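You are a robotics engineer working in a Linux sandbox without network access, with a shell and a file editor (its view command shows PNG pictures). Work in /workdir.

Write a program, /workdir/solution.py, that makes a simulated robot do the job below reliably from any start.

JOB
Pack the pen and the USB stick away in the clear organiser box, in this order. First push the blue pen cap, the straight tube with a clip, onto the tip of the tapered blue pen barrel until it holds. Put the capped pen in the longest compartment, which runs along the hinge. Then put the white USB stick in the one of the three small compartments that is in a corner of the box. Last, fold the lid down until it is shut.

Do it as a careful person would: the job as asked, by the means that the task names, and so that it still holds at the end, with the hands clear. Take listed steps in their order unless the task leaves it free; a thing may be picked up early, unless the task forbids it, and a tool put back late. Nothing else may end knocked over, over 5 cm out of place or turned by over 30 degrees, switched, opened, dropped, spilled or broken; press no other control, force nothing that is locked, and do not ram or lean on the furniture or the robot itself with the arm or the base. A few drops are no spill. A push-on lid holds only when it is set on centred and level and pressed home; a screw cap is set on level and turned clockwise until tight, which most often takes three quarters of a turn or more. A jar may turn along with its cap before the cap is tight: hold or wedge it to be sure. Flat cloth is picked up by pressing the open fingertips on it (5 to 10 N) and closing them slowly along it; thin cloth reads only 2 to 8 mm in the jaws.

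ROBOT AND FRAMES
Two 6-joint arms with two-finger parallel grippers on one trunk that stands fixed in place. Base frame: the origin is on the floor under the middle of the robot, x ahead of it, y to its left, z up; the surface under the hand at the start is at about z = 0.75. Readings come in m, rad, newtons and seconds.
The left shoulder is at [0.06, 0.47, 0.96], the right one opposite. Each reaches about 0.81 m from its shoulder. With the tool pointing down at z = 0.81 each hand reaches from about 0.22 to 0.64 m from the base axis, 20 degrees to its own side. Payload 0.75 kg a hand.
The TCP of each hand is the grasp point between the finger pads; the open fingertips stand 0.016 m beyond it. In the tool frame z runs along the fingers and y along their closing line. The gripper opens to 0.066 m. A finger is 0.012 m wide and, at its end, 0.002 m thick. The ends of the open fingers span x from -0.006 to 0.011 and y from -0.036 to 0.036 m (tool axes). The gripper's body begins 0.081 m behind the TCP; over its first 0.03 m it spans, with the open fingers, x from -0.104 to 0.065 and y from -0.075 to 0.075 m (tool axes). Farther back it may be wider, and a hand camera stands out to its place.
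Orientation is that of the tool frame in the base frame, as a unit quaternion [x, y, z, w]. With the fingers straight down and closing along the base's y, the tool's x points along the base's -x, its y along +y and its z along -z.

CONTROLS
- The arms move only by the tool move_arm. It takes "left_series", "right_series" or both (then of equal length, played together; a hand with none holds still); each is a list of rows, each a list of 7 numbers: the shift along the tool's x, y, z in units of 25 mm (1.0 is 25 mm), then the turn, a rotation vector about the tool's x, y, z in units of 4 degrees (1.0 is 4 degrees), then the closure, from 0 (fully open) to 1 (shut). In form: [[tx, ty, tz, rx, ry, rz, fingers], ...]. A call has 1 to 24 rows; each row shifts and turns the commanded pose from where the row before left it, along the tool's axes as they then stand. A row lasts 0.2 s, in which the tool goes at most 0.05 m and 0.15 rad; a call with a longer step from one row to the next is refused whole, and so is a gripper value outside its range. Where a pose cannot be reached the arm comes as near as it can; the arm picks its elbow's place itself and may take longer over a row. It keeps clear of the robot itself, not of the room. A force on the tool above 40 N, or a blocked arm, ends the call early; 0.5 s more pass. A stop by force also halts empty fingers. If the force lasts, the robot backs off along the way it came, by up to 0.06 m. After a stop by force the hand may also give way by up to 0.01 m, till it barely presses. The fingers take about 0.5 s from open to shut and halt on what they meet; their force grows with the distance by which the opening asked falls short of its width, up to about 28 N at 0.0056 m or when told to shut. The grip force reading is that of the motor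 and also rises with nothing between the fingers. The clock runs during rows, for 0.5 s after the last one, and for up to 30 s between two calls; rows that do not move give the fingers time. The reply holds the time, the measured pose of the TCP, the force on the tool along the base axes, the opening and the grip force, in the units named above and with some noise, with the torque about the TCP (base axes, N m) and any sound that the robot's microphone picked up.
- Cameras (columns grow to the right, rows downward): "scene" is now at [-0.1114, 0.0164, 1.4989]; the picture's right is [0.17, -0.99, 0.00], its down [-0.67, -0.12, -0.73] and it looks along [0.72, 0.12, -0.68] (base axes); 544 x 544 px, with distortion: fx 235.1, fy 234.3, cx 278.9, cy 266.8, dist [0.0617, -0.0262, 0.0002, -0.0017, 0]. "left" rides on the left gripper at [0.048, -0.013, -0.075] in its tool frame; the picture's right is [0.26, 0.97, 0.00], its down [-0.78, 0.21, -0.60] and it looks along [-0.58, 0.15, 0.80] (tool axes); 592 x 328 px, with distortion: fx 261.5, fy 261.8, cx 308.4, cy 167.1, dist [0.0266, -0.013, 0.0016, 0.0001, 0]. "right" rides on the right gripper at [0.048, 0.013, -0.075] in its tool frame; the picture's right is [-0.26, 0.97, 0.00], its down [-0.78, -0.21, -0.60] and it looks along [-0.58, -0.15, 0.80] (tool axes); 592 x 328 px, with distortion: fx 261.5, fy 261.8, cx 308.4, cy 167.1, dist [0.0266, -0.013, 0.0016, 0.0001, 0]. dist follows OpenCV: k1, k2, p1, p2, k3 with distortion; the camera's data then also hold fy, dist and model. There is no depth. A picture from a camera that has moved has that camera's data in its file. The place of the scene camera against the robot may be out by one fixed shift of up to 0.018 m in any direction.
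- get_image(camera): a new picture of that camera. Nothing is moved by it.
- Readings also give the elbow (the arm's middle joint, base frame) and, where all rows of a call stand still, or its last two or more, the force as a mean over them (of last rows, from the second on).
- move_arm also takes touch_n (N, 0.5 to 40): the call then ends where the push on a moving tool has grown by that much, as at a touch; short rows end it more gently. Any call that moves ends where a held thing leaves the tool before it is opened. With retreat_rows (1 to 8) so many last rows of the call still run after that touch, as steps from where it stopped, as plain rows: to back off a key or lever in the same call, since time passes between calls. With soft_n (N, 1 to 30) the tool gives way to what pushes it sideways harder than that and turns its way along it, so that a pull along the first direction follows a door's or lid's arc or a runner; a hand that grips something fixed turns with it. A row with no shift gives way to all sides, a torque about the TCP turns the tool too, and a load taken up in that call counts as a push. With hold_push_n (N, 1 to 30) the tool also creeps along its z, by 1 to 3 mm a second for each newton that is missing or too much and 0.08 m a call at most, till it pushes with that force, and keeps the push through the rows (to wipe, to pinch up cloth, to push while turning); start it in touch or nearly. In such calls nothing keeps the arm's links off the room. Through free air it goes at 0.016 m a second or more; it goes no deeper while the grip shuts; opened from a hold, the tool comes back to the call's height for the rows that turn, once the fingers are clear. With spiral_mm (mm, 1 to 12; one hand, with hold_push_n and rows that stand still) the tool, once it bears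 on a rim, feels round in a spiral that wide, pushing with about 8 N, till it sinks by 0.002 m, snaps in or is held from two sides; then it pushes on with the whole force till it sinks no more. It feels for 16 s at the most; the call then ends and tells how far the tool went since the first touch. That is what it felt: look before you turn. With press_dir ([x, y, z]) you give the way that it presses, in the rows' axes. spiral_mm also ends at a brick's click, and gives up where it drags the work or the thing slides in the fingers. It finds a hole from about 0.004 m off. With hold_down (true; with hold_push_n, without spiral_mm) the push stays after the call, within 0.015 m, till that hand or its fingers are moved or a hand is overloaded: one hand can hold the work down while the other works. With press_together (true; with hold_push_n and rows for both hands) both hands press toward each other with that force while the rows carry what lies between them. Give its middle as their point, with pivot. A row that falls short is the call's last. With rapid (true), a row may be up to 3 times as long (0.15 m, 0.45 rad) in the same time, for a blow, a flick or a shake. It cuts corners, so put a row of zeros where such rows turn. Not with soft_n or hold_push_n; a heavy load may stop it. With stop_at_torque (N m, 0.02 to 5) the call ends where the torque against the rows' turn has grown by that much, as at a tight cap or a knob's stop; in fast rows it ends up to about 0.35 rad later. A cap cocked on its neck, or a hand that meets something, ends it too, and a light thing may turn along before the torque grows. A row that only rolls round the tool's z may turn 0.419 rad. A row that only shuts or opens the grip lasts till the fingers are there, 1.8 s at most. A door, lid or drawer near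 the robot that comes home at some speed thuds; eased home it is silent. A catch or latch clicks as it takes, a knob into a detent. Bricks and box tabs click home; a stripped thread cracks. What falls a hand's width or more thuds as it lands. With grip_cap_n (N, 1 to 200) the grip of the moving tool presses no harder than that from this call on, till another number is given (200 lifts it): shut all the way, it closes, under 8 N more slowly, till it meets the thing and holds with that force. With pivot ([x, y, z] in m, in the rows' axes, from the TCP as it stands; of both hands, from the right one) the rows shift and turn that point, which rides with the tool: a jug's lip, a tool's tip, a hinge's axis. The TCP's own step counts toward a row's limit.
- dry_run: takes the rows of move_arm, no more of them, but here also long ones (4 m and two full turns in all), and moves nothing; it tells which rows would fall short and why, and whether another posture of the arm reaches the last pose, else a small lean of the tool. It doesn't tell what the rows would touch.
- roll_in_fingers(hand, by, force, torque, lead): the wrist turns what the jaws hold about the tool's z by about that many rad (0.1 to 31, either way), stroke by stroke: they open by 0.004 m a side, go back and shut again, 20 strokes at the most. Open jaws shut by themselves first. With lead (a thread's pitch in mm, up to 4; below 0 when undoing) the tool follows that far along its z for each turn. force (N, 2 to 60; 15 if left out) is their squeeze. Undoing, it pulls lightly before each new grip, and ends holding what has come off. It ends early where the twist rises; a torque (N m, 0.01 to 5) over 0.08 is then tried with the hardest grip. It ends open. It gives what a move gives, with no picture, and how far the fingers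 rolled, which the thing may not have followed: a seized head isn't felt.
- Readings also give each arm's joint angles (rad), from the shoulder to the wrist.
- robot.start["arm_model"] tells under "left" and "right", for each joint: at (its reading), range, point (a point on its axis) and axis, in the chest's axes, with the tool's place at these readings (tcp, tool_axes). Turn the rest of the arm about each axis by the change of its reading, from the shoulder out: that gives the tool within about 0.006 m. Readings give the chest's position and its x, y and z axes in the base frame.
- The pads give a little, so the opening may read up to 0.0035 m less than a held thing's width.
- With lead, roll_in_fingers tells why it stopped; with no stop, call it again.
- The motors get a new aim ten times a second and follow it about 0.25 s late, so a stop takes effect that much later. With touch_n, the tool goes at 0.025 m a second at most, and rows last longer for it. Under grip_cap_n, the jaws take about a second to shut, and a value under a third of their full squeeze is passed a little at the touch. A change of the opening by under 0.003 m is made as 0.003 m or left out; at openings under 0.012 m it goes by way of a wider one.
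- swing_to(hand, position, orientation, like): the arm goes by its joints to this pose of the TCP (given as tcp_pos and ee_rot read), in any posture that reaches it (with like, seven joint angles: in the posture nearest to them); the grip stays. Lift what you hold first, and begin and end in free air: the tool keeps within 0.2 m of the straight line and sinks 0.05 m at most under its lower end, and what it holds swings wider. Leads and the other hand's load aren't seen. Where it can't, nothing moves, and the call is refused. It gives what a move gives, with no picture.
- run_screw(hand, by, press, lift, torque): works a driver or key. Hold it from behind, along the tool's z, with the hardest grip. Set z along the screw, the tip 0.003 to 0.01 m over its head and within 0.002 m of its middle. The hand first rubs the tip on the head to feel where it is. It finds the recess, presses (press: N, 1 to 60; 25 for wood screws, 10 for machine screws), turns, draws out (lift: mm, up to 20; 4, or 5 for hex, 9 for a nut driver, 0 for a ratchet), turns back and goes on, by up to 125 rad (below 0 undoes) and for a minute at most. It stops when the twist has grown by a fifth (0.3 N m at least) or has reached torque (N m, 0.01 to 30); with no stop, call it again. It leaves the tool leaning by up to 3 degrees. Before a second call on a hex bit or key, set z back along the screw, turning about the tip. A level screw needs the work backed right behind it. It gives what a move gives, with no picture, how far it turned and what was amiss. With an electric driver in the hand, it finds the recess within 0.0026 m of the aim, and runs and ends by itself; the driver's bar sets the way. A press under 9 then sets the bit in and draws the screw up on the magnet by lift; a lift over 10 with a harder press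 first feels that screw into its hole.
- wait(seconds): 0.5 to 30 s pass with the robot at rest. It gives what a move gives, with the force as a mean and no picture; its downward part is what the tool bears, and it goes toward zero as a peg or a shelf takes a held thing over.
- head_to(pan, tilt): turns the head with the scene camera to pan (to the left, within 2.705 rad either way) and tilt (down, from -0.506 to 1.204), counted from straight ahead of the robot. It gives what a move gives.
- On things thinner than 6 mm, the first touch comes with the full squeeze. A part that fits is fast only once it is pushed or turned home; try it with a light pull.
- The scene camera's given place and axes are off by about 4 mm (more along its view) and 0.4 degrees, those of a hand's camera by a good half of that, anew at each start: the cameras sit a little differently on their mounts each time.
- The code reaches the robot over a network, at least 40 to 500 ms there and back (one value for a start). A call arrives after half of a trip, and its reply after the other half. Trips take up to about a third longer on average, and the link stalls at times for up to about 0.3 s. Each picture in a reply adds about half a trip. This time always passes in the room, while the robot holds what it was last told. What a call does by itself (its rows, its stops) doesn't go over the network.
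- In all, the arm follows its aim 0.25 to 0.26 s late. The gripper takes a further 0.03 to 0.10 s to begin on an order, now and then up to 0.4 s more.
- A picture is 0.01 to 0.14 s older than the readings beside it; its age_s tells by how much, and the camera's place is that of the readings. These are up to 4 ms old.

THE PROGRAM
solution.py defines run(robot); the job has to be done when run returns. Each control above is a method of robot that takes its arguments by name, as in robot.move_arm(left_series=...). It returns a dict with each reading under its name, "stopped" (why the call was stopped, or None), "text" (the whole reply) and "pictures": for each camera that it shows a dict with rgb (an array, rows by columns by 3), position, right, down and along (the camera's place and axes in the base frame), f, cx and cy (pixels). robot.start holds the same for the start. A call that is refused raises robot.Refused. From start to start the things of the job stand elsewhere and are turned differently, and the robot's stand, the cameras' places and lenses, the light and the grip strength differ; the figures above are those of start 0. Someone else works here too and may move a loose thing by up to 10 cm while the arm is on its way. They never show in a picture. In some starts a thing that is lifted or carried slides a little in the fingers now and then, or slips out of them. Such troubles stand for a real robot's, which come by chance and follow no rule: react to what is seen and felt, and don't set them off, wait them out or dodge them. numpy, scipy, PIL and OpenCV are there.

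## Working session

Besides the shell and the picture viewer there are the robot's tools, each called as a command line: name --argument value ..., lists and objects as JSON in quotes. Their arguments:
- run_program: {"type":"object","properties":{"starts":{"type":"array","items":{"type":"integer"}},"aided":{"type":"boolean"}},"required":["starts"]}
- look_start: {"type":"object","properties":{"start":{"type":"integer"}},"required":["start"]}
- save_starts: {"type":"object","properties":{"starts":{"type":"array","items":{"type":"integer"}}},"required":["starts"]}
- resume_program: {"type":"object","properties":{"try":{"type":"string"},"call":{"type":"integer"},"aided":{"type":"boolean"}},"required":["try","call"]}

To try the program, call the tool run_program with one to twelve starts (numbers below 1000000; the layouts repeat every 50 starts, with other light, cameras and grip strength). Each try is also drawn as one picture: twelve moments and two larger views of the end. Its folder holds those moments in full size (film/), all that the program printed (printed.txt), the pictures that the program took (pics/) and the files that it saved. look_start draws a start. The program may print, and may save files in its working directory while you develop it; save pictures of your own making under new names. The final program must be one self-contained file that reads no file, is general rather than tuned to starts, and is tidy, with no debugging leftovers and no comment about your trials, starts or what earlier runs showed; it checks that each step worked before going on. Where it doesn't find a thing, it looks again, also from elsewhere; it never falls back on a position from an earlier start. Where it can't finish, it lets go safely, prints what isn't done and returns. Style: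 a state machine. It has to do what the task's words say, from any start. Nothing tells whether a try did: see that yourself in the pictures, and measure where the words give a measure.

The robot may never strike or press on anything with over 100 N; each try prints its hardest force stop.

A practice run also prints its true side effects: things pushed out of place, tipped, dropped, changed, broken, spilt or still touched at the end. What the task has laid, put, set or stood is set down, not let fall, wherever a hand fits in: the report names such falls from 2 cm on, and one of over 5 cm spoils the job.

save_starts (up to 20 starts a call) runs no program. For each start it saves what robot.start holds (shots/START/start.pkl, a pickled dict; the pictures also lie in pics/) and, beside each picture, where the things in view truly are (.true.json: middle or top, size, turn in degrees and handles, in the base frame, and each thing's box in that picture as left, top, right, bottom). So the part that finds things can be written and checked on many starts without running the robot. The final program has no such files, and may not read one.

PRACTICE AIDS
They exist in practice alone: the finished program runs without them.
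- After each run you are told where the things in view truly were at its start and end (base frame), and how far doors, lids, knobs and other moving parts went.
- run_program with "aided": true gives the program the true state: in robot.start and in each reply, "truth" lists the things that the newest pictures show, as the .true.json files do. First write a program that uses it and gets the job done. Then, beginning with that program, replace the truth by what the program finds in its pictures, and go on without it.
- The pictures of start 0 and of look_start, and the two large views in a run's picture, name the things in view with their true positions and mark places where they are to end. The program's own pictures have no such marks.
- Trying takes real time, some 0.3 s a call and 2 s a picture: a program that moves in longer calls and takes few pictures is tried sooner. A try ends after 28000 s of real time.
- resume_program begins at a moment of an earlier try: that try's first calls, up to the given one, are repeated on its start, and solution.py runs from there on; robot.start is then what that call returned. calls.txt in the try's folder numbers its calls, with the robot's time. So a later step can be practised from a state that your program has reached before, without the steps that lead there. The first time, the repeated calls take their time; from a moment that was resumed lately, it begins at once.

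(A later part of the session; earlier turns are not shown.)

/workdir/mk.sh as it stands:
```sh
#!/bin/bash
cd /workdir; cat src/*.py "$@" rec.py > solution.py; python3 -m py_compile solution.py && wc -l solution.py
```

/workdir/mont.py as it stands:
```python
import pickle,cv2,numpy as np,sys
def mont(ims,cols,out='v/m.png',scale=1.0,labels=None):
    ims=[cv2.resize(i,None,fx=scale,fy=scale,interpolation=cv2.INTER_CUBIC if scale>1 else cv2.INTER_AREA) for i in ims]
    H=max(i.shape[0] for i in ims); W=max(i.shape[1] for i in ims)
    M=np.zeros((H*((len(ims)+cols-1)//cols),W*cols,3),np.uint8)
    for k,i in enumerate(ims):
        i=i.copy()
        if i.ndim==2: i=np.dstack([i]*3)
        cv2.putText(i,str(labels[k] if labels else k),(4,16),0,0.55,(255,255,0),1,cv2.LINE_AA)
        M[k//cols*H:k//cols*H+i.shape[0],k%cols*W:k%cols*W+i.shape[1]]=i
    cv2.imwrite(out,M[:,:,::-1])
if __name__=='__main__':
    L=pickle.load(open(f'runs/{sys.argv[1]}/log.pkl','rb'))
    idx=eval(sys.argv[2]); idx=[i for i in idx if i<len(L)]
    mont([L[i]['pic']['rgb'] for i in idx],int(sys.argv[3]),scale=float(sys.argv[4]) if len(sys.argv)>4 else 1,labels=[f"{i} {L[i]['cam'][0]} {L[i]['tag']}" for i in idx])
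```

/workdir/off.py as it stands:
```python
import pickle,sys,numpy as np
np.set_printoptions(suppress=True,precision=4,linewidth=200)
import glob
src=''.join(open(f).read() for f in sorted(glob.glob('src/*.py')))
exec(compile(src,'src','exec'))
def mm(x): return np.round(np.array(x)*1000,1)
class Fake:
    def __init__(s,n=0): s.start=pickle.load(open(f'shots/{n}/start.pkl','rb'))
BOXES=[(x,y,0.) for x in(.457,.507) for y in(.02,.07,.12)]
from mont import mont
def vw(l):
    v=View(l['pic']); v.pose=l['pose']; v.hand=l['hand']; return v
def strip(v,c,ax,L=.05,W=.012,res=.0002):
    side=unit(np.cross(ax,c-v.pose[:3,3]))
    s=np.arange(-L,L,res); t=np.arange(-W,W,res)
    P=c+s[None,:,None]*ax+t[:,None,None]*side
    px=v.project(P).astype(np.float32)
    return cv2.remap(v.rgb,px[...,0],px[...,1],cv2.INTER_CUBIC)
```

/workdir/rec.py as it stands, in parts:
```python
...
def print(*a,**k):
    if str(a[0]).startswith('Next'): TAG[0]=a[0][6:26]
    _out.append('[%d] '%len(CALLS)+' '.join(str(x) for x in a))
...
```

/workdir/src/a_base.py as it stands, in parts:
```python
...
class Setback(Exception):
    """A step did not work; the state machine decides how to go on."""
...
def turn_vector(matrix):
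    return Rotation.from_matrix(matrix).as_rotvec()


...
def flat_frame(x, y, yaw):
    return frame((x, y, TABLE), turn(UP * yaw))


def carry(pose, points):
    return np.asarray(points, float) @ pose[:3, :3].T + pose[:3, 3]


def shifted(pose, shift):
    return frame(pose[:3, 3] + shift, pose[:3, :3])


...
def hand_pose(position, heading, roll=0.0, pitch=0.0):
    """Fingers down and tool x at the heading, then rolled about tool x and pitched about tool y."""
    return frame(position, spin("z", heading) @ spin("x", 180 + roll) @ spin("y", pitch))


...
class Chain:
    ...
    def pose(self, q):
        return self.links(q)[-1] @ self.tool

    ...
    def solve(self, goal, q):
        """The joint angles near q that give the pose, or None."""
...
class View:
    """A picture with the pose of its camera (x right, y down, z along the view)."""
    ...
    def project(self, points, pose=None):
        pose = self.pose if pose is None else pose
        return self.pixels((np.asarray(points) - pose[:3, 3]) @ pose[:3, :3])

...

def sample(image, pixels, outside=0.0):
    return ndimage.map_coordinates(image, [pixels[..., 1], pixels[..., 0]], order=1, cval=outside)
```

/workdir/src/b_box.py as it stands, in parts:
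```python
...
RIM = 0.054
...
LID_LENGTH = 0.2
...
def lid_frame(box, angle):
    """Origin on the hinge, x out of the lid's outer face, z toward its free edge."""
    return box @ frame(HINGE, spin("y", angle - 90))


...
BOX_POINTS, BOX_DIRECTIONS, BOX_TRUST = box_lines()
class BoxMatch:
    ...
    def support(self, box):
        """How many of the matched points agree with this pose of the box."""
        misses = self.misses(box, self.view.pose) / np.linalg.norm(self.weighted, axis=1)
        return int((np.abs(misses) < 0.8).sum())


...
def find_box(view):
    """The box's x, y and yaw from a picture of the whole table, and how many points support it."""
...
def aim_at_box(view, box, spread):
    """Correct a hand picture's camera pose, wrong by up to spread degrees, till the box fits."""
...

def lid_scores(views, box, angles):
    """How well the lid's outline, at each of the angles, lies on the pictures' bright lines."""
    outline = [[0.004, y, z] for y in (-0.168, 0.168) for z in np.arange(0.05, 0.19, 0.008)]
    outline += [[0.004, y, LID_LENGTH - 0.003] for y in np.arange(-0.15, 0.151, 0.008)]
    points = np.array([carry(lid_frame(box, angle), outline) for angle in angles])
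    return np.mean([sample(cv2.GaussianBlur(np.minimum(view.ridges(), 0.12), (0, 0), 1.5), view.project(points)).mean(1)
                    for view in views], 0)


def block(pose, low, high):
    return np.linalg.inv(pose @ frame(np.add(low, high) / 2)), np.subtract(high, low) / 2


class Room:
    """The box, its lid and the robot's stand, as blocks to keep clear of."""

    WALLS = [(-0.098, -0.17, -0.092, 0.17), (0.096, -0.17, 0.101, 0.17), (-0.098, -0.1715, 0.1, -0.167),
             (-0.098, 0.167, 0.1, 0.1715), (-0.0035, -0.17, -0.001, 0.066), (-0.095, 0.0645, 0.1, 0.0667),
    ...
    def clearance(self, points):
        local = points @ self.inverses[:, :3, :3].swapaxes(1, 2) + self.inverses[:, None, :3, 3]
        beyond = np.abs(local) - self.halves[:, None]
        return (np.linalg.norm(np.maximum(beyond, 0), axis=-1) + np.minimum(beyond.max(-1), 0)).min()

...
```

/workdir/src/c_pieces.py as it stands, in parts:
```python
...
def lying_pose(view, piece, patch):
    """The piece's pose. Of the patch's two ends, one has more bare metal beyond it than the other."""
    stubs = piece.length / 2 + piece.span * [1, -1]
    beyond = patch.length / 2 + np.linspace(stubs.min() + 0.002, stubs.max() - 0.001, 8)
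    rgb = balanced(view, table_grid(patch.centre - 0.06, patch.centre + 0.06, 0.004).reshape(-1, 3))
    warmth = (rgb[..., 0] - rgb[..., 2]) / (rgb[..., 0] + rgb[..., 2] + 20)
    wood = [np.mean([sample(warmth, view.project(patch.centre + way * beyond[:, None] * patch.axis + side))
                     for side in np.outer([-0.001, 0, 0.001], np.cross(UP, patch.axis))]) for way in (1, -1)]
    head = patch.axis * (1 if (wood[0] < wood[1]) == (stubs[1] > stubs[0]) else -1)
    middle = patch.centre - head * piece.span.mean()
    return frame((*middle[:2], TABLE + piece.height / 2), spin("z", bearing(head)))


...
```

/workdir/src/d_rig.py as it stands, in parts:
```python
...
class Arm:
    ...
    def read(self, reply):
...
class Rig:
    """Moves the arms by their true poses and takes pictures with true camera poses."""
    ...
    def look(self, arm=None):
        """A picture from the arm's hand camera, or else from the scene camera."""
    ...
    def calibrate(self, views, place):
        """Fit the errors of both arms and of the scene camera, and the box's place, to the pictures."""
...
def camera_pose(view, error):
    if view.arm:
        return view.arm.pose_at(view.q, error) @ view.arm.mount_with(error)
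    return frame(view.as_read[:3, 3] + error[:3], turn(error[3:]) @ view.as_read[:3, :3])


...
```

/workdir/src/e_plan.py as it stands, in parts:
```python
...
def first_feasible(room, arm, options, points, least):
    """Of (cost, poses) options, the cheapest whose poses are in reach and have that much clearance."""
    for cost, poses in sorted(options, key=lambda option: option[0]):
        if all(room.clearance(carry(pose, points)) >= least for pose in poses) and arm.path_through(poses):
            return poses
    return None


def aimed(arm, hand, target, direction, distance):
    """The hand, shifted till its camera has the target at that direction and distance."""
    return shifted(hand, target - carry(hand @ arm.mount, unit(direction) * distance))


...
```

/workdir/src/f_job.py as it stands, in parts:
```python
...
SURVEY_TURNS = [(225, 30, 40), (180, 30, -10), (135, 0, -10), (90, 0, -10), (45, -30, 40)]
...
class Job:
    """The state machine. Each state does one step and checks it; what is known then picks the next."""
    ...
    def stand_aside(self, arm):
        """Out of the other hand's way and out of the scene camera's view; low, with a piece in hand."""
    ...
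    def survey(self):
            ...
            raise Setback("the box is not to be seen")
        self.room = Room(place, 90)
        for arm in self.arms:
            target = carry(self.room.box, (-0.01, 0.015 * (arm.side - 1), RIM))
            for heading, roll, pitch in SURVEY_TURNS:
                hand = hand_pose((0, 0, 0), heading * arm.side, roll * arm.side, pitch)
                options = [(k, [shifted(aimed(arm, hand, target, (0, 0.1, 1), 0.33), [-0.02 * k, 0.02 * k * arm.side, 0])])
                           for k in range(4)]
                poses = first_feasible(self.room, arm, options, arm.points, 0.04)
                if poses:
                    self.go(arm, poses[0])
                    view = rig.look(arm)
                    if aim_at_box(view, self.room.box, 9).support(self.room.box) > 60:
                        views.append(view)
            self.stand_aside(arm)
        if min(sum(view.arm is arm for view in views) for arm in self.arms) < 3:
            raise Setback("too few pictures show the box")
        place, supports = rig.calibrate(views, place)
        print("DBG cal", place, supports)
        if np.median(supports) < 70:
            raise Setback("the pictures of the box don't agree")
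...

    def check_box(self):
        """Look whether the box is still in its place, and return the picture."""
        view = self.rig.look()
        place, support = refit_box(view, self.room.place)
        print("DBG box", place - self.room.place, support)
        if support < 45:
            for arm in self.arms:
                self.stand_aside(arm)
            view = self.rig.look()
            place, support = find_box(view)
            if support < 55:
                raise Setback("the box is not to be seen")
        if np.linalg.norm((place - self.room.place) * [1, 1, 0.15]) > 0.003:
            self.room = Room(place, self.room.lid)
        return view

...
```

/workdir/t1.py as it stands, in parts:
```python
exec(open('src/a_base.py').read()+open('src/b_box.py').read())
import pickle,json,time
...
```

View /workdir/v/m.png

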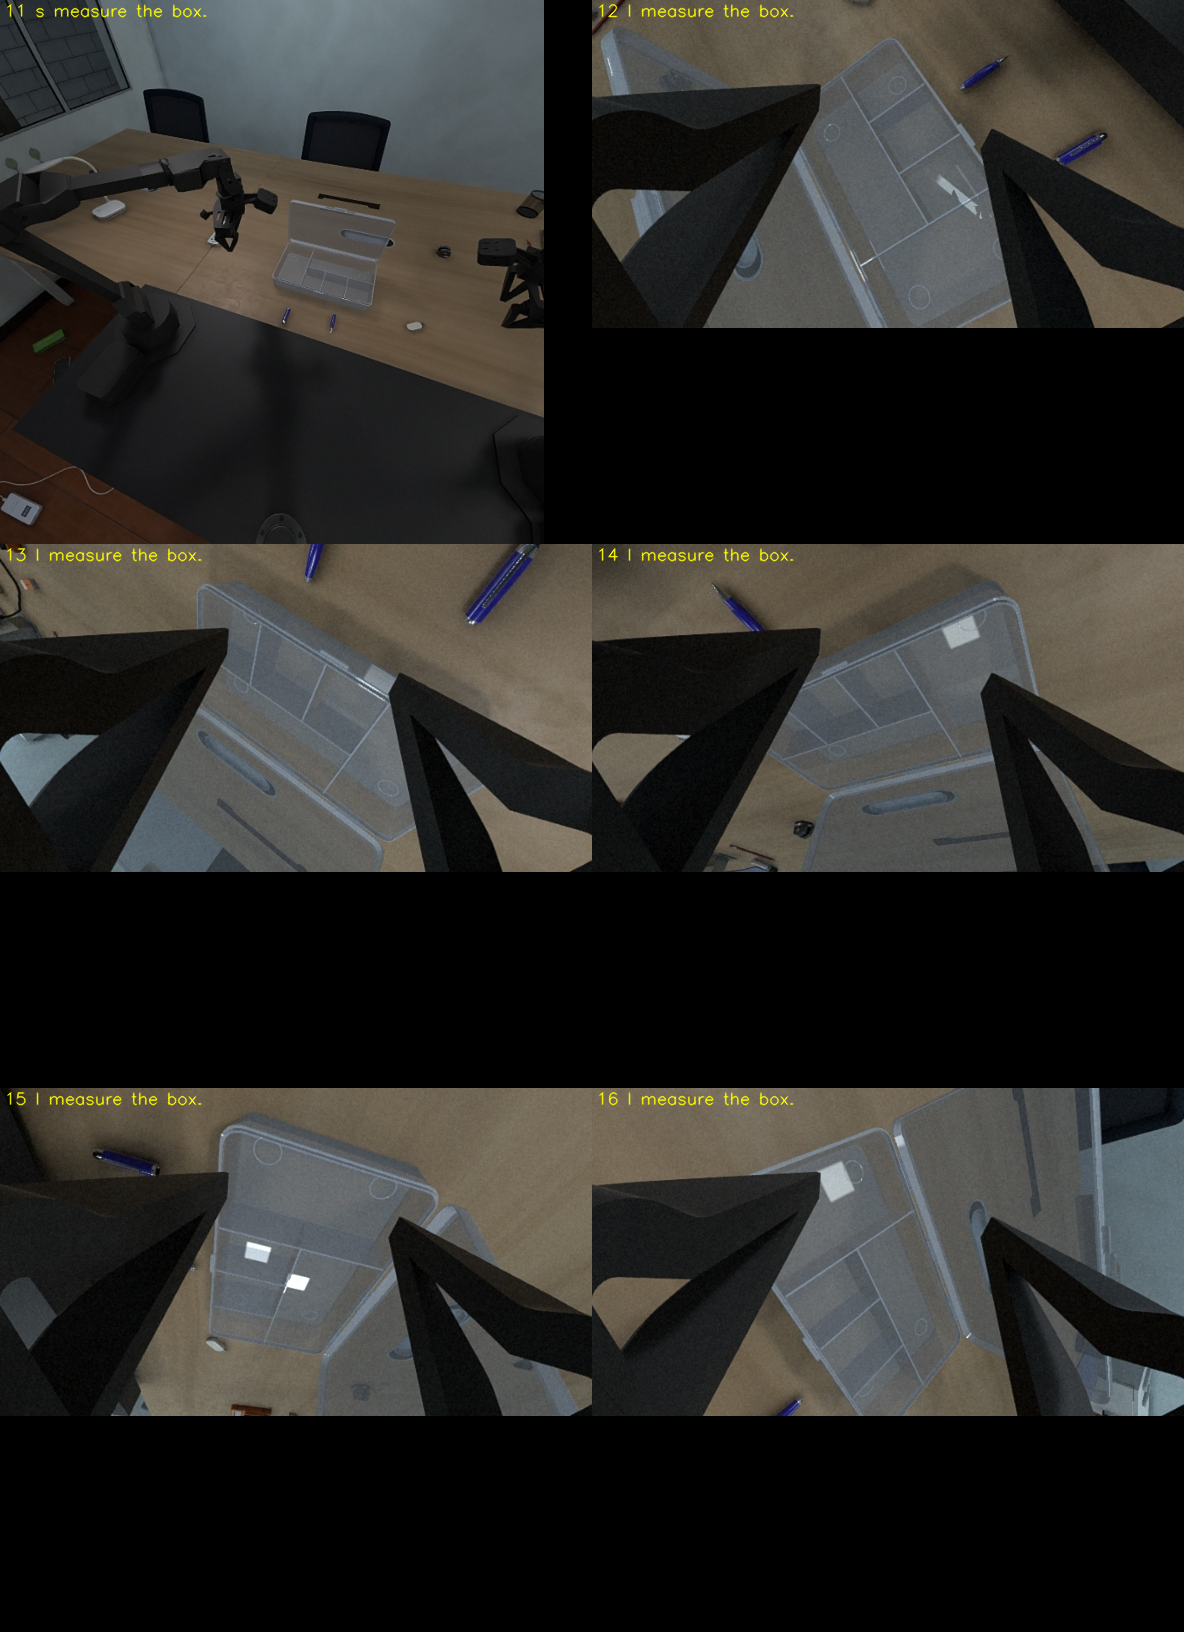

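```bash
cd /workdir; cat > t9.py <<'E'
from off import *
run=sys.argv[1]; idx=eval(sys.argv[2])
L=pickle.load(open(f'runs/{run}/log.pkl','rb'))
sc=vw(L[idx[0]]); place,s=find_box(sc); print(place,s); box=flat_frame(*place)
ims=[];lab=[]
for i in idx[1:]:
    v=vw(L[i]); p0=v.pose.copy(); im=v.rgb.astype(np.uint8).copy()
    for p in v.project(carry(box,BOX_POINTS)): cv2.circle(im,tuple(np.round(p).astype(int)),1,(255,0,0),-1)
    m=aim_at_box(v,box,9)
    for p in v.project(carry(box,BOX_POINTS)): cv2.circle(im,tuple(np.round(p).astype(int)),1,(0,255,0),-1)
    d=np.linalg.inv(p0)@v.pose
    print(i,m.support(box),mm(d[:3,3]),np.degrees(turn_vector(d[:3,:3])).round(1)); ims.append(im); lab.append(f'{i} {m.support(box)}')
mont(ims,3,labels=lab)
E
python3 t9.py 010_start1 "range(0,11)"
```

```text
[0.4903 0.0721 0.0157] 112
1 134 [-26.1  19.6   9.1] [-0.8  2.2 -2.2]
2 52 [-0.9  1.9  3.6] [-0.7  1.3 -2. ]
3 70 [ 0.9 -2.2  2.2] [-1.2  2.3 -1.5]
4 110 [25.4  5.4  3.9] [ 0.8  1.8 -2.7]
5 68 [-8.8  8.8  2.8] [ 4.1  5.2 -2. ]
6 135 [27.1 20.7  0.8] [ 1.6  2.3 -1.6]
7 57 [1.3 7.5 6.7] [ 0.2  2.3 -0.6]
8 57 [-1.1 -1.8  5.8] [-1.8  1.5 -0.6]
9 114 [-36.9  11.2   0.6] [-1.1  2.2 -1.9]
10 53 [ -4.  -14.6   8.7] [-3.1  1.7 -1.1]
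```

View /workdir/v/m.png

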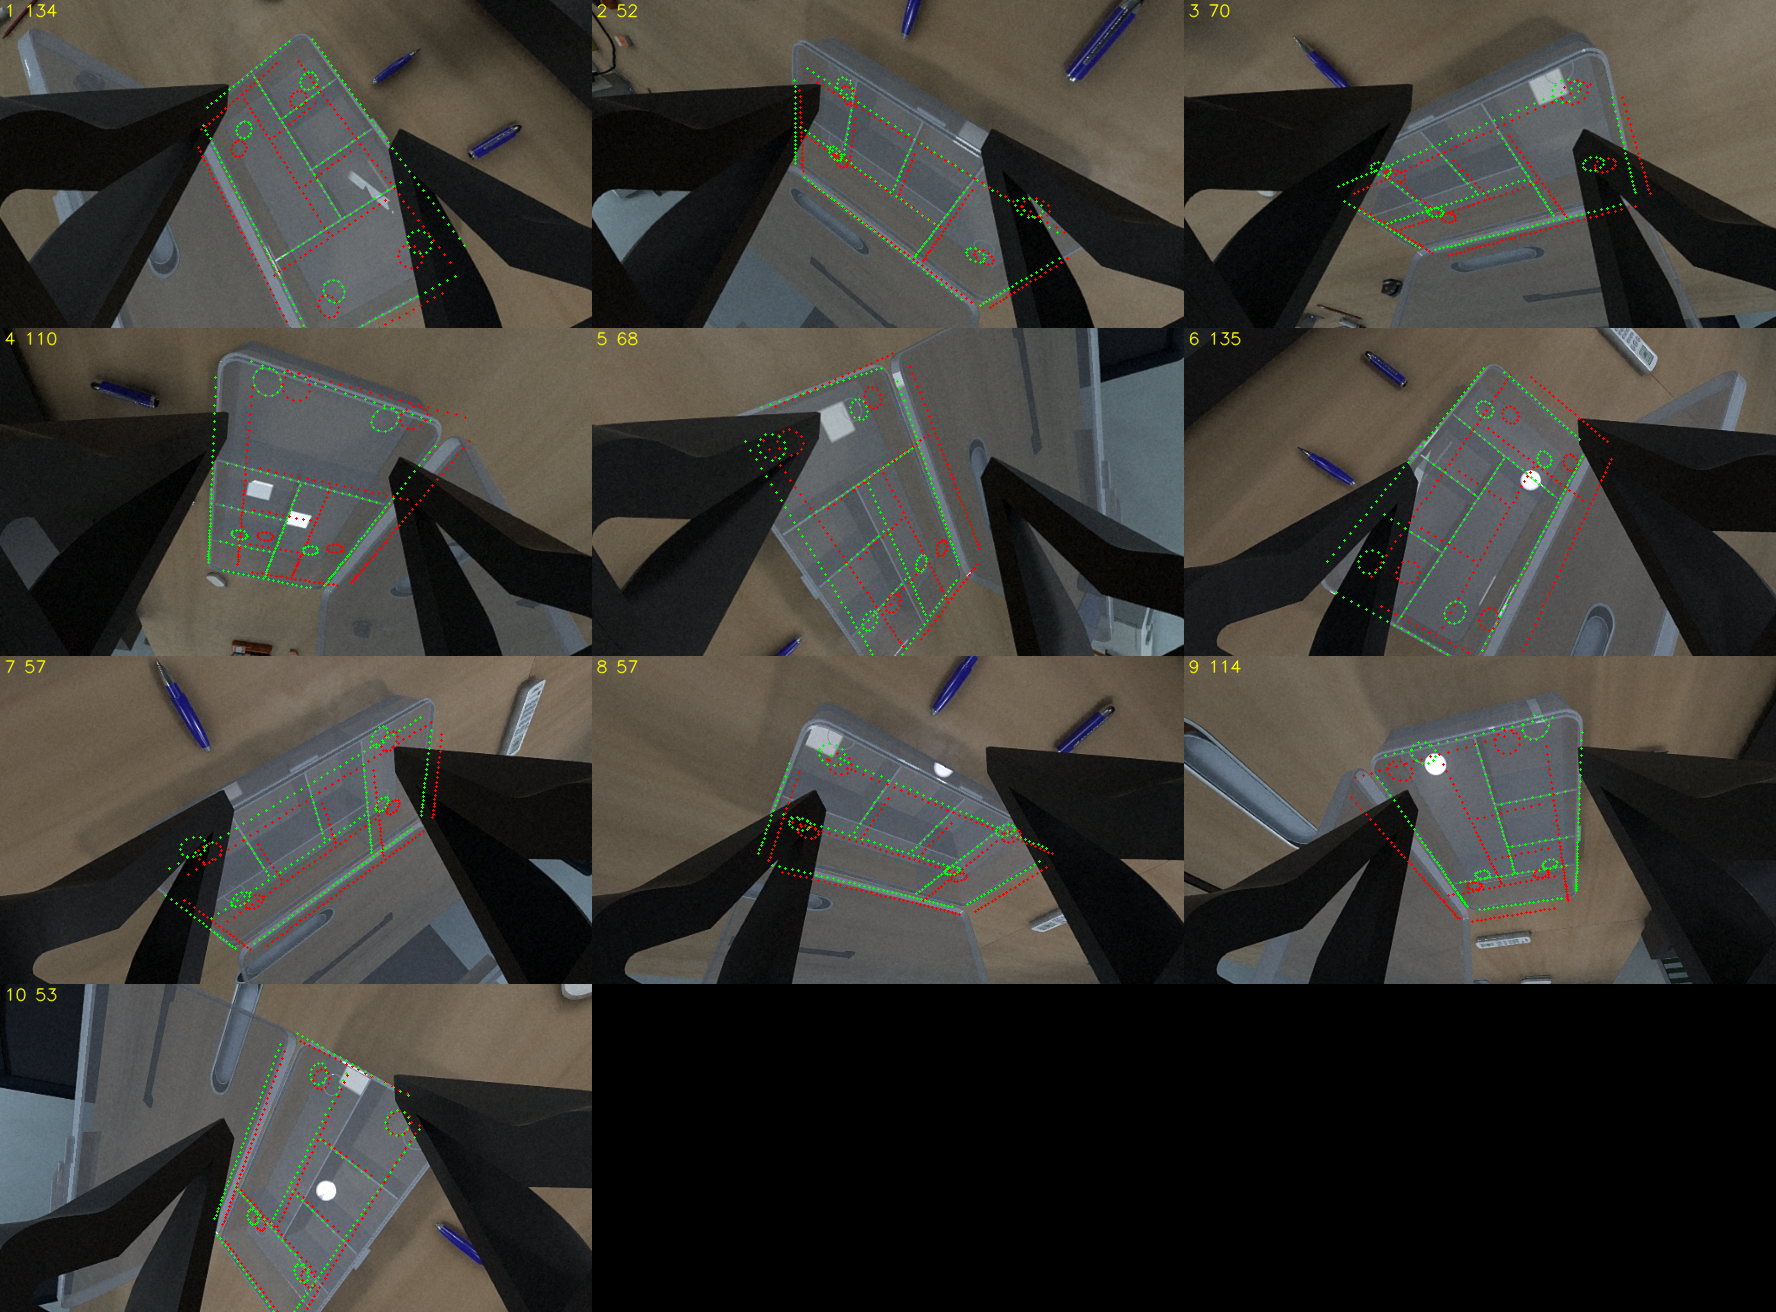

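```bash
cd /workdir; cat > t10.py <<'E'
from off import *
import time
run=sys.argv[1]; idx=list(eval(sys.argv[2]))
L=pickle.load(open(f'runs/{run}/log.pkl','rb')); start,C=pickle.load(open(f'runs/{run}/calls.pkl','rb'))
class F: pass
f=F(); f.start=start; rig=Rig(f)
views=[]
for i in idx:
    l=L[i]; arm={'left':rig.left,'right':rig.right,'scene':None}[l['cam']]
    v=View(l['pic'],arm)
    if arm:
        arm.read(l['read']); v.q=arm.chain.solve(v.as_read@np.linalg.inv(arm.mount),arm.q)
    views.append(v)
place,s=find_box(views[0]); print(place,s)
for spread in (9,6,3):
    t=time.time(); sup=[]
    for v in views[1:]:
        v.pose=camera_pose(v,v.arm.error); sup.append(aim_at_box(v,flat_frame(*place),spread).support(flat_frame(*place)))
    t1=time.time()
    good=[v for v,s in zip(views[1:],sup) if s>.7*max(sup)]
    place,s2=rig.calibrate(views[:1]+good,place)
    print(sup,place,s2,round(t1-t,1),round(time.time()-t1,1))
print(np.degrees(rig.left.error[:6]).round(2),mm(rig.left.error[6:]),np.degrees(rig.right.error[:6]).round(2),mm(rig.right.error[6:]),mm(rig.scene_error),sep='\n')
for v in views[1:]: v.pose=camera_pose(v,v.arm.error)
an=np.arange(0,140,2); sc=lid_scores(views,flat_frame(*place),an); print(an[sc.argmax()],(sc*1000).round())
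ims=[]
for v in views:
    im=v.rgb.astype(np.uint8).copy()
    o=[[0.004, y, z] for y in (-0.168, 0.168) for z in np.arange(0.05, 0.19, 0.008)]+[[0.004, y, LID_LENGTH - 0.003] for y in np.arange(-0.15, 0.151, 0.008)]
    for p in v.project(np.vstack([carry(flat_frame(*place),BOX_POINTS),carry(lid_frame(flat_frame(*place),86),o)])): cv2.circle(im,tuple(np.clip(np.round(p),-999,999).astype(int)),1,(0,255,0),-1)
    ims.append(im)
mont([ims[0][100:428]]+ims[1:],3)
E
python3 t10.py 010_start1 "range(11,22)"; python3 t10.py 010_start1 "range(0,11)"
```

```text
[0.4869 0.0748 0.0025] 117
[140, 67, 65, 103, 72, 129, 51, 64, 118, 51] [0.4584 0.0725 0.0038] [132, 142, 108, 134, 106] 1.8 0.7
[139, 149, 130, 103, 130, 130, 132, 123, 119, 135] [0.4574 0.0725 0.0066] [136, 144, 148, 134, 137, 131, 135, 131, 106, 138] 0.5 0.8
[138, 147, 129, 104, 131, 131, 124, 123, 118, 132] [0.4577 0.0726 0.006 ] [133, 141, 147, 132, 108, 142, 132, 133, 131, 106, 139] 0.4 0.7
[ 0.18 -0.07 -0.12 -1.01  0.85  3.11]
[ 0.9  1.4 -1.4 -1.1 -1.   0.5 -4.7 -3.1 -6.8]
[-0.09 -0.16 -0.11  1.49 -0.73 -2.76]
[ 0.  -1.2  0.1  0.8 -0.2 -0.3  2.1  1.   0.6]
[-11.3  -1.2 -16.5  -2.5   2.5   2.9]
0 [49. 35. 29. 26. 25. 23. 23. 22. 20. 19. 20. 20. 19. 20. 20. 19. 18. 22. 16. 15. 15. 17. 17. 17. 14. 12. 13. 13. 12. 13. 14. 12. 13. 13. 12. 12. 12. 12. 12. 12. 13. 14. 16. 20. 19. 13. 11. 11. 11.
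 11. 11. 11. 11. 10. 10. 10.  9. 10. 12. 15. 14. 10.  9.  9.  9.  9.  9. 10. 10. 10.]
[0.4903 0.0721 0.0157] 112
[134, 52, 70, 110, 68, 135, 57, 57, 114, 53] [0.4574 0.073  0.0051] [151, 139, 110, 144, 108] 1.7 0.7
[135, 121, 128, 110, 128, 136, 136, 127, 118, 125] [0.4582 0.0723 0.0058] [152, 138, 146, 134, 112, 139, 139, 135, 129, 107, 137] 0.5 1.2
[134, 136, 121, 110, 126, 135, 136, 122, 119, 125] [0.4582 0.0723 0.0059] [151, 137, 145, 136, 112, 140, 136, 133, 132, 107, 136] 0.4 0.7
[ 0.15  0.15 -0.29 -0.94  0.8   3.03]
[ 0.5  2.1 -0.7 -1.3 -1.   0.6 -4.2 -3.1 -7.2]
[-0.07  0.03 -0.35  1.5  -0.66 -2.75]
[ 0.4 -2.3  0.3  0.9 -0.2 -0.4  1.7  1.4  0.4]
[-11.8   1.1 -20.6   1.2   1.1   1.4]
0 [49. 35. 29. 26. 25. 24. 24. 23. 21. 19. 20. 20. 19. 18. 19. 22. 19. 21. 15. 15. 16. 17. 18. 17. 16. 13. 12. 12. 13. 13. 14. 13. 12. 12. 12. 11. 12. 12. 12. 12. 13. 15. 17. 21. 17. 12. 11. 11. 11.
 11. 11. 11. 11. 11. 11. 11. 10. 10. 12. 15. 16. 13. 10. 10. 11. 11. 10. 10. 10. 10.]
```

View /workdir/v/m.png

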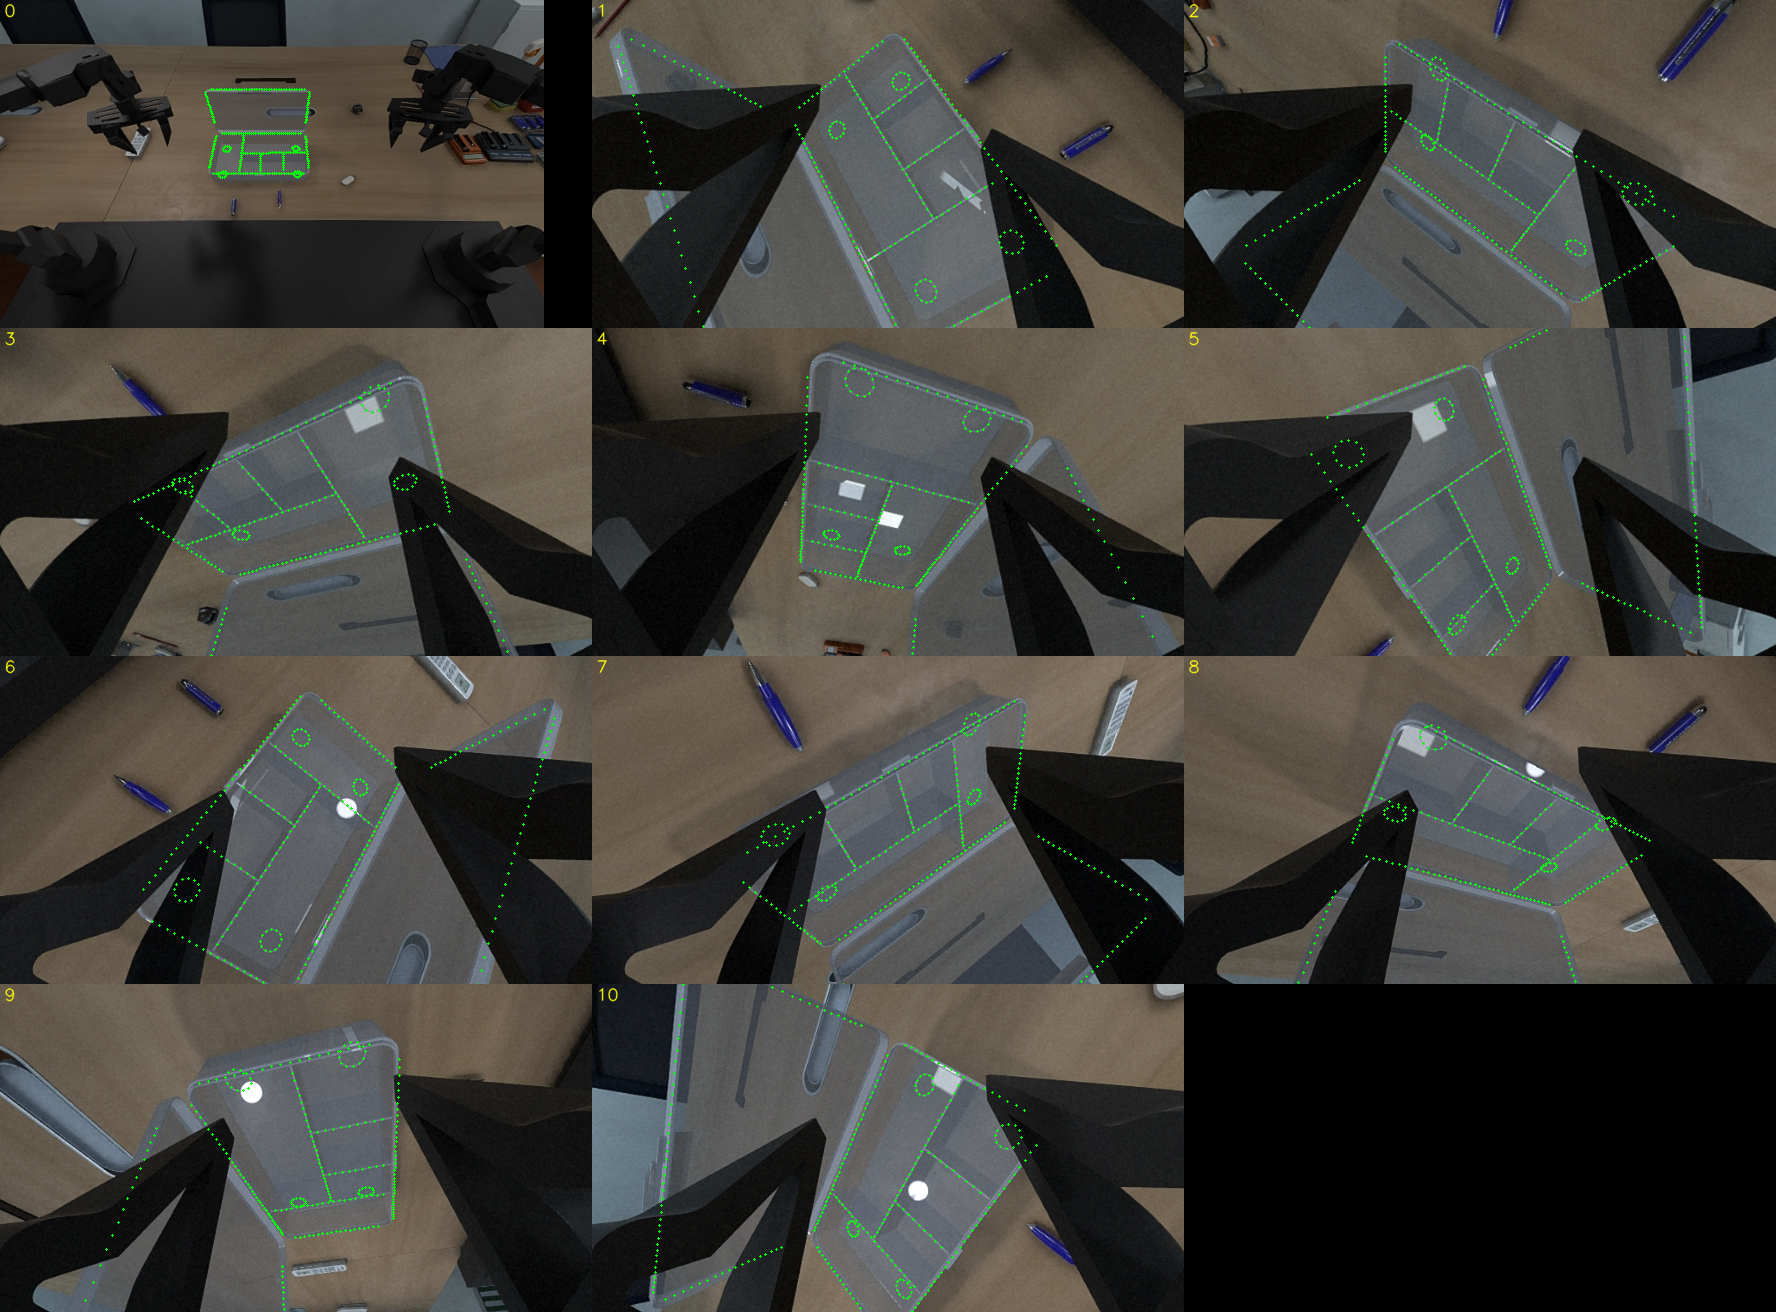

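```bash
cd /workdir; python3 - <<'E'
import re
s=open('src/b_box.py').read()
a=s.index('\ndef lid_scores'); b=s.index('def block(')
s=s[:a]+'''def lid_scores(views, box, angles):
    """For each angle, how plainly the lid's outline parts bare table from table seen through the lid."""
    rows = [[y, z, np.sign(y), 0] for y in (-0.17, 0.17) for z in np.arange(0.06, 0.19, 0.008)]
    rows = np.array(rows + [[y, LID_LENGTH, 0, 1] for y in np.arange(-0.15, 0.151, 0.01)])
    outside, inside = (np.array([carry(lid_frame(box, angle), np.insert(rows[:, :2] + way * rows[:, 2:], 0, 0.005, 1))
                                 for angle in angles]) for way in (0.008, -0.006))
    scores = []
    for view in views:
        rgb = cv2.GaussianBlur(view.rgb, (0, 0), 0.8)
        warm, lit = warmth(rgb), rgb[..., 2]
        steps = [sample(image, view.project(outside), np.nan) - sample(image, view.project(inside), np.nan)
                 for image in (warm, lit)]
        scores.append(((steps[0] > 0.05) & (steps[1] < 0)).mean(1))
    return np.mean(scores, 0)


'''+s[b:]
open('src/b_box.py','w').write(s)
s=open('src/a_base.py').read()
s=s.replace('''def sample(image''','''def warmth(rgb):
    return (rgb[..., 0] - rgb[..., 2]) / (rgb[..., 0] + rgb[..., 2] + 20)


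def sample(image''')
open('src/a_base.py','w').write(s)
s=open('src/c_pieces.py').read()
s=s.replace('''    warmth = (rgb[..., 0] - rgb[..., 2]) / (rgb[..., 0] + rgb[..., 2] + 20)
''','').replace('sample(warmth, view','sample(warmth(rgb), view')
open('src/c_pieces.py','w').write(s)
E
sed -i 's/^ims=\[\]$/print((lid_scores(views[:1],flat_frame(*place),an)*100).round()); ims=[]/; s/(sc\*1000)/(sc*100)/' t10.py;  python3 t10.py 010_start1 "range(11,22)" | tail -5; python3 t10.py 010_start1 "range(0,11)" | tail -5
```

```text
[-11.3  -1.2 -16.5  -2.5   2.5   2.9]
0 [51. 43. 33. 30. 26. 18. 17. 16. 15. 15. 15. 13. 11. 12. 11. 12. 11.  9.  9.  8.  8.  8.  9.  8. 10. 10.  9. 11. 10. 10.  9. 11. 11. 12. 10. 10. 11. 11. 13. 14. 14. 17. 17. 14. 13. 12.  6.  5.  5.
  4.  5.  3.  2.  2.  3.  2.  2.  2.  2.  3.  3.  3.  3.  3.  3.  4.  4.  4.  5.  4.]
[52. 52. 52. 52. 49. 46. 42. 38. 37. 32. 26. 23. 17. 12. 11.  9.  8.  0.  0.  0.  0.  2.  5.  8. 11. 12. 14. 17. 17. 23. 25. 28. 26. 49. 31. 37. 43. 48. 51. 51. 51. 52. 85. 88. 80. 74. 25. 15. 14.
  9. 25.  6.  3.  2.  2.  2.  2.  2.  0.  0.  0.  0.  0.  0.  0.  0.  0.  0.  0.  0.]
[-11.8   1.1 -20.6   1.2   1.1   1.4]
0 [51. 43. 34. 28. 25. 18. 16. 15. 14. 14. 12. 13. 11. 11. 12. 11. 12. 10. 10.  9.  8.  8.  7.  9. 10.  9.  9. 10. 10.  9. 10. 12. 12. 10. 10.  9. 10. 10. 12. 12. 15. 16. 17. 15. 13.  7.  6.  6.  6.
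  7.  4.  4.  3.  2.  2.  2.  3.  3.  3.  3.  3.  3.  2.  3.  3.  3.  3.  5.  7.  8.]
[52. 52. 52. 49. 45. 37. 34. 32. 29. 28. 28. 25. 22. 18. 17. 14. 12.  2.  0.  2.  3.  6.  8. 11. 12. 14. 15. 18. 20. 25. 31. 31. 46. 32. 34. 38. 42. 46. 51. 48. 46. 48. 94. 85. 75. 34. 20. 22. 25.
 31.  6.  6.  3.  3.  3.  3.  3.  2.  2.  2.  2.  2.  2.  2.  0.  0.  0.  0.  0.  0.]
```

```bash
cd /workdir; python3 - <<'E'
s=open('src/b_box.py').read()
a=s.index('\ndef lid_scores'); b=s.index('def block(')
s=s[:a].rstrip('\n')+'''


def lid_angle(view, box):
    """The angle at which the lid's outline best parts bare table from table seen through the lid."""
    rows = [[y, z, np.sign(y), 0] for y in (-0.17, 0.17) for z in np.arange(0.06, 0.19, 0.008)]
    rows = np.array(rows + [[y, LID_LENGTH, 0, 1] for y in np.arange(-0.15, 0.151, 0.01)])
    angles = np.arange(0, 140)
    outside, inside = (view.project([carry(lid_frame(box, angle), np.insert(rows[:, :2] + way * rows[:, 2:], 0, 0.005, 1))
                                     for angle in angles]) for way in (0.008, -0.006))
    rgb = cv2.GaussianBlur(view.rgb, (0, 0), 0.8)
    warmer, darker = (sample(image, outside) - sample(image, inside) for image in (warmth(rgb), -rgb[..., 2]))
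    scores = ndimage.gaussian_filter1d(((warmer > 0.04) & (darker > 0)).mean(1), 1.5)
    return int(angles[scores.argmax()]), scores.max()


'''+s[b:]
open('src/b_box.py','w').write(s)

s=open('src/f_job.py').read()
a=s.index("                    view = rig.look(arm)\n                    if aim_at_box"); b=s.index("    def check_box")
s=s[:a]+'''                    views.append(rig.look(arm))
            self.stand_aside(arm)
        for spread in (9, 6, 3):
            box, supports = flat_frame(*place), []
            for view in views[1:]:
                view.pose = camera_pose(view, view.arm.error)
                supports.append(aim_at_box(view, box, spread).support(box))
            fitting = [view for view, support in zip(views[1:], supports) if support > max(60, 0.65 * max(supports))]
            place, supports = rig.calibrate(views[:1] + fitting, place)
            print("DBG cal", place, supports)
        if min(sum(view.arm is arm for view in fitting) for arm in self.arms) < 3 or np.median(supports) < 80:
            raise Setback("the pictures of the box don't agree")
        print("DBG lid", lid_angle(views[0], flat_frame(*place)))
        self.room = Room(place, lid_angle(views[0], flat_frame(*place))[0])

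'''+s[b:]
s=s.replace("arm.points, 0.04)","arm.points, 0.05)")
open('src/f_job.py','w').write(s)
E
cat > t11.py <<'E'
from off import *
import json
for n in range(30):
    f=Fake(n); v=View(f.start['pictures']['scene'])
    T={t['name']:t for t in json.load(open(f'shots/{n}/pics/000_scene.true.json'))['things']}
    p,s=find_box(v); print(n,s,mm(p[:2]-T['organiser box']['centre'][:2]),lid_angle(v,flat_frame(*p)))
job=Job(Fake(0))
for b in BOXES:
  for dx in(-.035,0,.035):
    room=Room(np.array(b)+[dx,0,0],90); out=[]
    for arm in job.arms:
        target = carry(room.box, (-0.01, 0.015 * (arm.side - 1), RIM))
        for heading, roll, pitch in SURVEY_TURNS:
            hand = hand_pose((0, 0, 0), heading * arm.side, roll * arm.side, pitch)
            options = [(k, [shifted(aimed(arm, hand, target, (0, 0.1, 1), 0.33), [-0.02 * k, 0.02 * k * arm.side, 0])]) for k in range(4)]
            poses = first_feasible(room, arm, options, arm.points, 0.05)
            out.append(poses and round(1000*room.clearance(carry(poses[0],arm.points))))
    print(b,dx,out)
E
python3 t11.py; ./mk.sh
```

```text
0 147 [ 3.6 -8.8] (0, np.float64(0.5230769230769231))
1 127 [30.8  1.4] (8, np.float64(0.5219511125567788))
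2 93 [12.1  7.7] (89, np.float64(0.8522132502914492))
3 149 [ 15.5 -11.1] (7, np.float64(0.5230769230769231))
4 114 [4.7 7.4] (5, np.float64(0.52240035288177))
5 130 [ 5.8 -4.5] (6, np.float64(0.5230054136503943))
6 96 [16.8 -1.2] (7, np.float64(0.5172269204157776))
7 125 [19.3 -2. ] (9, np.float64(0.523075550445098))
8 126 [15.1 -2.6] (7, np.float64(0.523075550445098))
9 155 [ 1.4 -9.1] (0, np.float64(0.5230769230769231))
10 95 [9.8 7. ] (0, np.float64(0.5230769230769231))
11 137 [18.9 -4.8] (0, np.float64(0.5230769230769231))
12 137 [11.5 -3.3] (0, np.float64(0.5230769230769231))
13 134 [15.1  9.3] (0, np.float64(0.5230769230769231))
14 167 [16.2  0.9] (0, np.float64(0.5230769230769231))
15 71 [12.  -9.5] (8, np.float64(0.5230769230769231))
16 93 [8.4 7.1] (0, np.float64(0.5230769230769231))
17 120 [-5.9 -4.9] (0, np.float64(0.523075550445098))
18 89 [3.8 3.8] (5, np.float64(0.521846593680636))
19 111 [ 3.9 -3.6] (7, np.float64(0.5230569867725532))
20 146 [ 9.7 -3. ] (0, np.float64(0.5230769230769231))
21 118 [-2.2 -2.7] (0, np.float64(0.5230769230769231))
22 163 [2.9 2.6] (0, np.float64(0.5230769230769231))
23 115 [7.5 3.9] (5, np.float64(0.5230569867725532))
24 149 [3.5 3.6] (0, np.float64(0.5230769230769231))
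25 140 [-4.1 -2.1] (0, np.float64(0.5230769230769231))
26 147 [9.8 3.2] (88, np.float64(0.5680699491166226))
27 119 [21.3  4.2] (0, np.float64(0.5230769230769231))
28 131 [16.9  2.5] (0, np.float64(0.5230769230769231))
29 153 [ 0.8 -3.4] (88, np.float64(0.5375027390112391))
(0.457, 0.02, 0.0) -0.035 [66, 96, 106, 85, 139, 67, 96, 107, 95, 140]
(0.457, 0.02, 0.0) 0 [66, 118, 127, 85, 151, 67, 118, 128, 95, 153]
(0.457, 0.02, 0.0) 0.035 [66, 143, 130, 85, 151, 67, 143, 131, 95, 153]
(0.457, 0.07, 0.0) -0.035 [66, 96, 106, 85, 139, 67, 96, 107, 95, 140]
(0.457, 0.07, 0.0) 0 [66, 118, 127, 85, 151, 67, 118, 128, 95, 153]
(0.457, 0.07, 0.0) 0.035 [66, 143, 130, 85, 151, 67, 143, 131, 95, 153]
(0.457, 0.12, 0.0) -0.035 [66, 96, 106, 85, 139, 67, 96, 107, 95, 140]
(0.457, 0.12, 0.0) 0 [66, 118, 127, 85, 151, 67, 118, 128, 95, 153]
(0.457, 0.12, 0.0) 0.035 [66, 143, 130, 85, 151, 67, 143, 131, 95, 153]
(0.507, 0.02, 0.0) -0.035 [66, 128, 130, 85, 151, 67, 129, 131, 95, 153]
(0.507, 0.02, 0.0) 0 [66, 146, 130, 85, 151, 67, 147, 131, 95, 153]
(0.507, 0.02, 0.0) 0.035 [66, 146, 130, 85, 151, 67, 147, 131, 95, 153]
(0.507, 0.07, 0.0) -0.035 [66, 128, 130, 85, 151, 67, 129, 131, 95, 153]
(0.507, 0.07, 0.0) 0 [66, 146, 130, 85, 151, 67, 147, 131, 95, 153]
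(0.507, 0.07, 0.0) 0.035 [66, 146, 130, 85, 151, 67, 147, 131, 95, 153]
(0.507, 0.12, 0.0) -0.035 [66, 128, 130, 85, 151, 67, 129, 131, 95, 153]
(0.507, 0.12, 0.0) 0 [66, 146, 130, 85, 151, 67, 147, 131, 95, 153]
(0.507, 0.12, 0.0) 0.035 [66, 146, 130, 85, 151, 86, 147, 131, 95, 153]
1474 solution.py
```

```bash
cd /workdir; sed -i 's/angles = np.arange(0, 140)/angles = np.arange(20, 140)/' src/b_box.py; ./mk.sh
```

```text
1474 solution.py
```

run_program --starts '[1]'

```text
start 1: the program ran to its end; ended at 280 s after 169 calls; force stops 0; side effects: none; picture: runs/011_start1/film.png
truly, at the start (base frame, m): pen barrel middle [0.29, 0.0, 0.756], turned -90.0 degrees; organiser's long back compartment top [0.504, 0.018, 0.752], turned -90.0 degrees; wide USB stick middle [0.37, -0.248, 0.755], turned -55.0 degrees; organiser's right small compartment top [0.411, -0.056, 0.752], turned -90.0 degrees; organiser lid middle [0.564, 0.07, 0.904], turned to 86.0 degrees (shut 0.0, open 191.0); organiser latch middle [0.543, 0.07, 1.01], turned to 26.0 degrees (shut 0.0, open 80.0); pen cap middle [0.259, 0.15, 0.758], turned -90.0 degrees; organiser box middle [0.457, 0.07, 0.777], turned -90.0 degrees
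truly, at the end (base frame, m): pen barrel middle [0.515, -0.016, 0.759], turned 0.0 degrees; organiser's long back compartment top [0.505, 0.018, 0.752], turned -90.0 degrees; wide USB stick middle [0.41, -0.058, 0.757], turned 91.0 degrees; organiser's right small compartment top [0.411, -0.057, 0.752], turned -90.0 degrees; organiser lid middle [0.658, 0.07, 0.772], turned to 191.9 degrees (shut 0.0, open 191.0); organiser box middle [0.458, 0.07, 0.777], turned -90.0 degrees
truly, parts that move: organiser lid turns from 0 (shut) to 191 (open) degrees: 86 at the start, 86 to 191.9 on the way, 191.9 at the end; organiser latch turns from 0 (shut) to 80 (open) degrees: 26 at the start, 26 to 26.1 on the way, 26.1 at the end
[80] TEXT heard: snap
[169] Done: the capped pen and the USB stick are in their compartments and the lid is shut.
```

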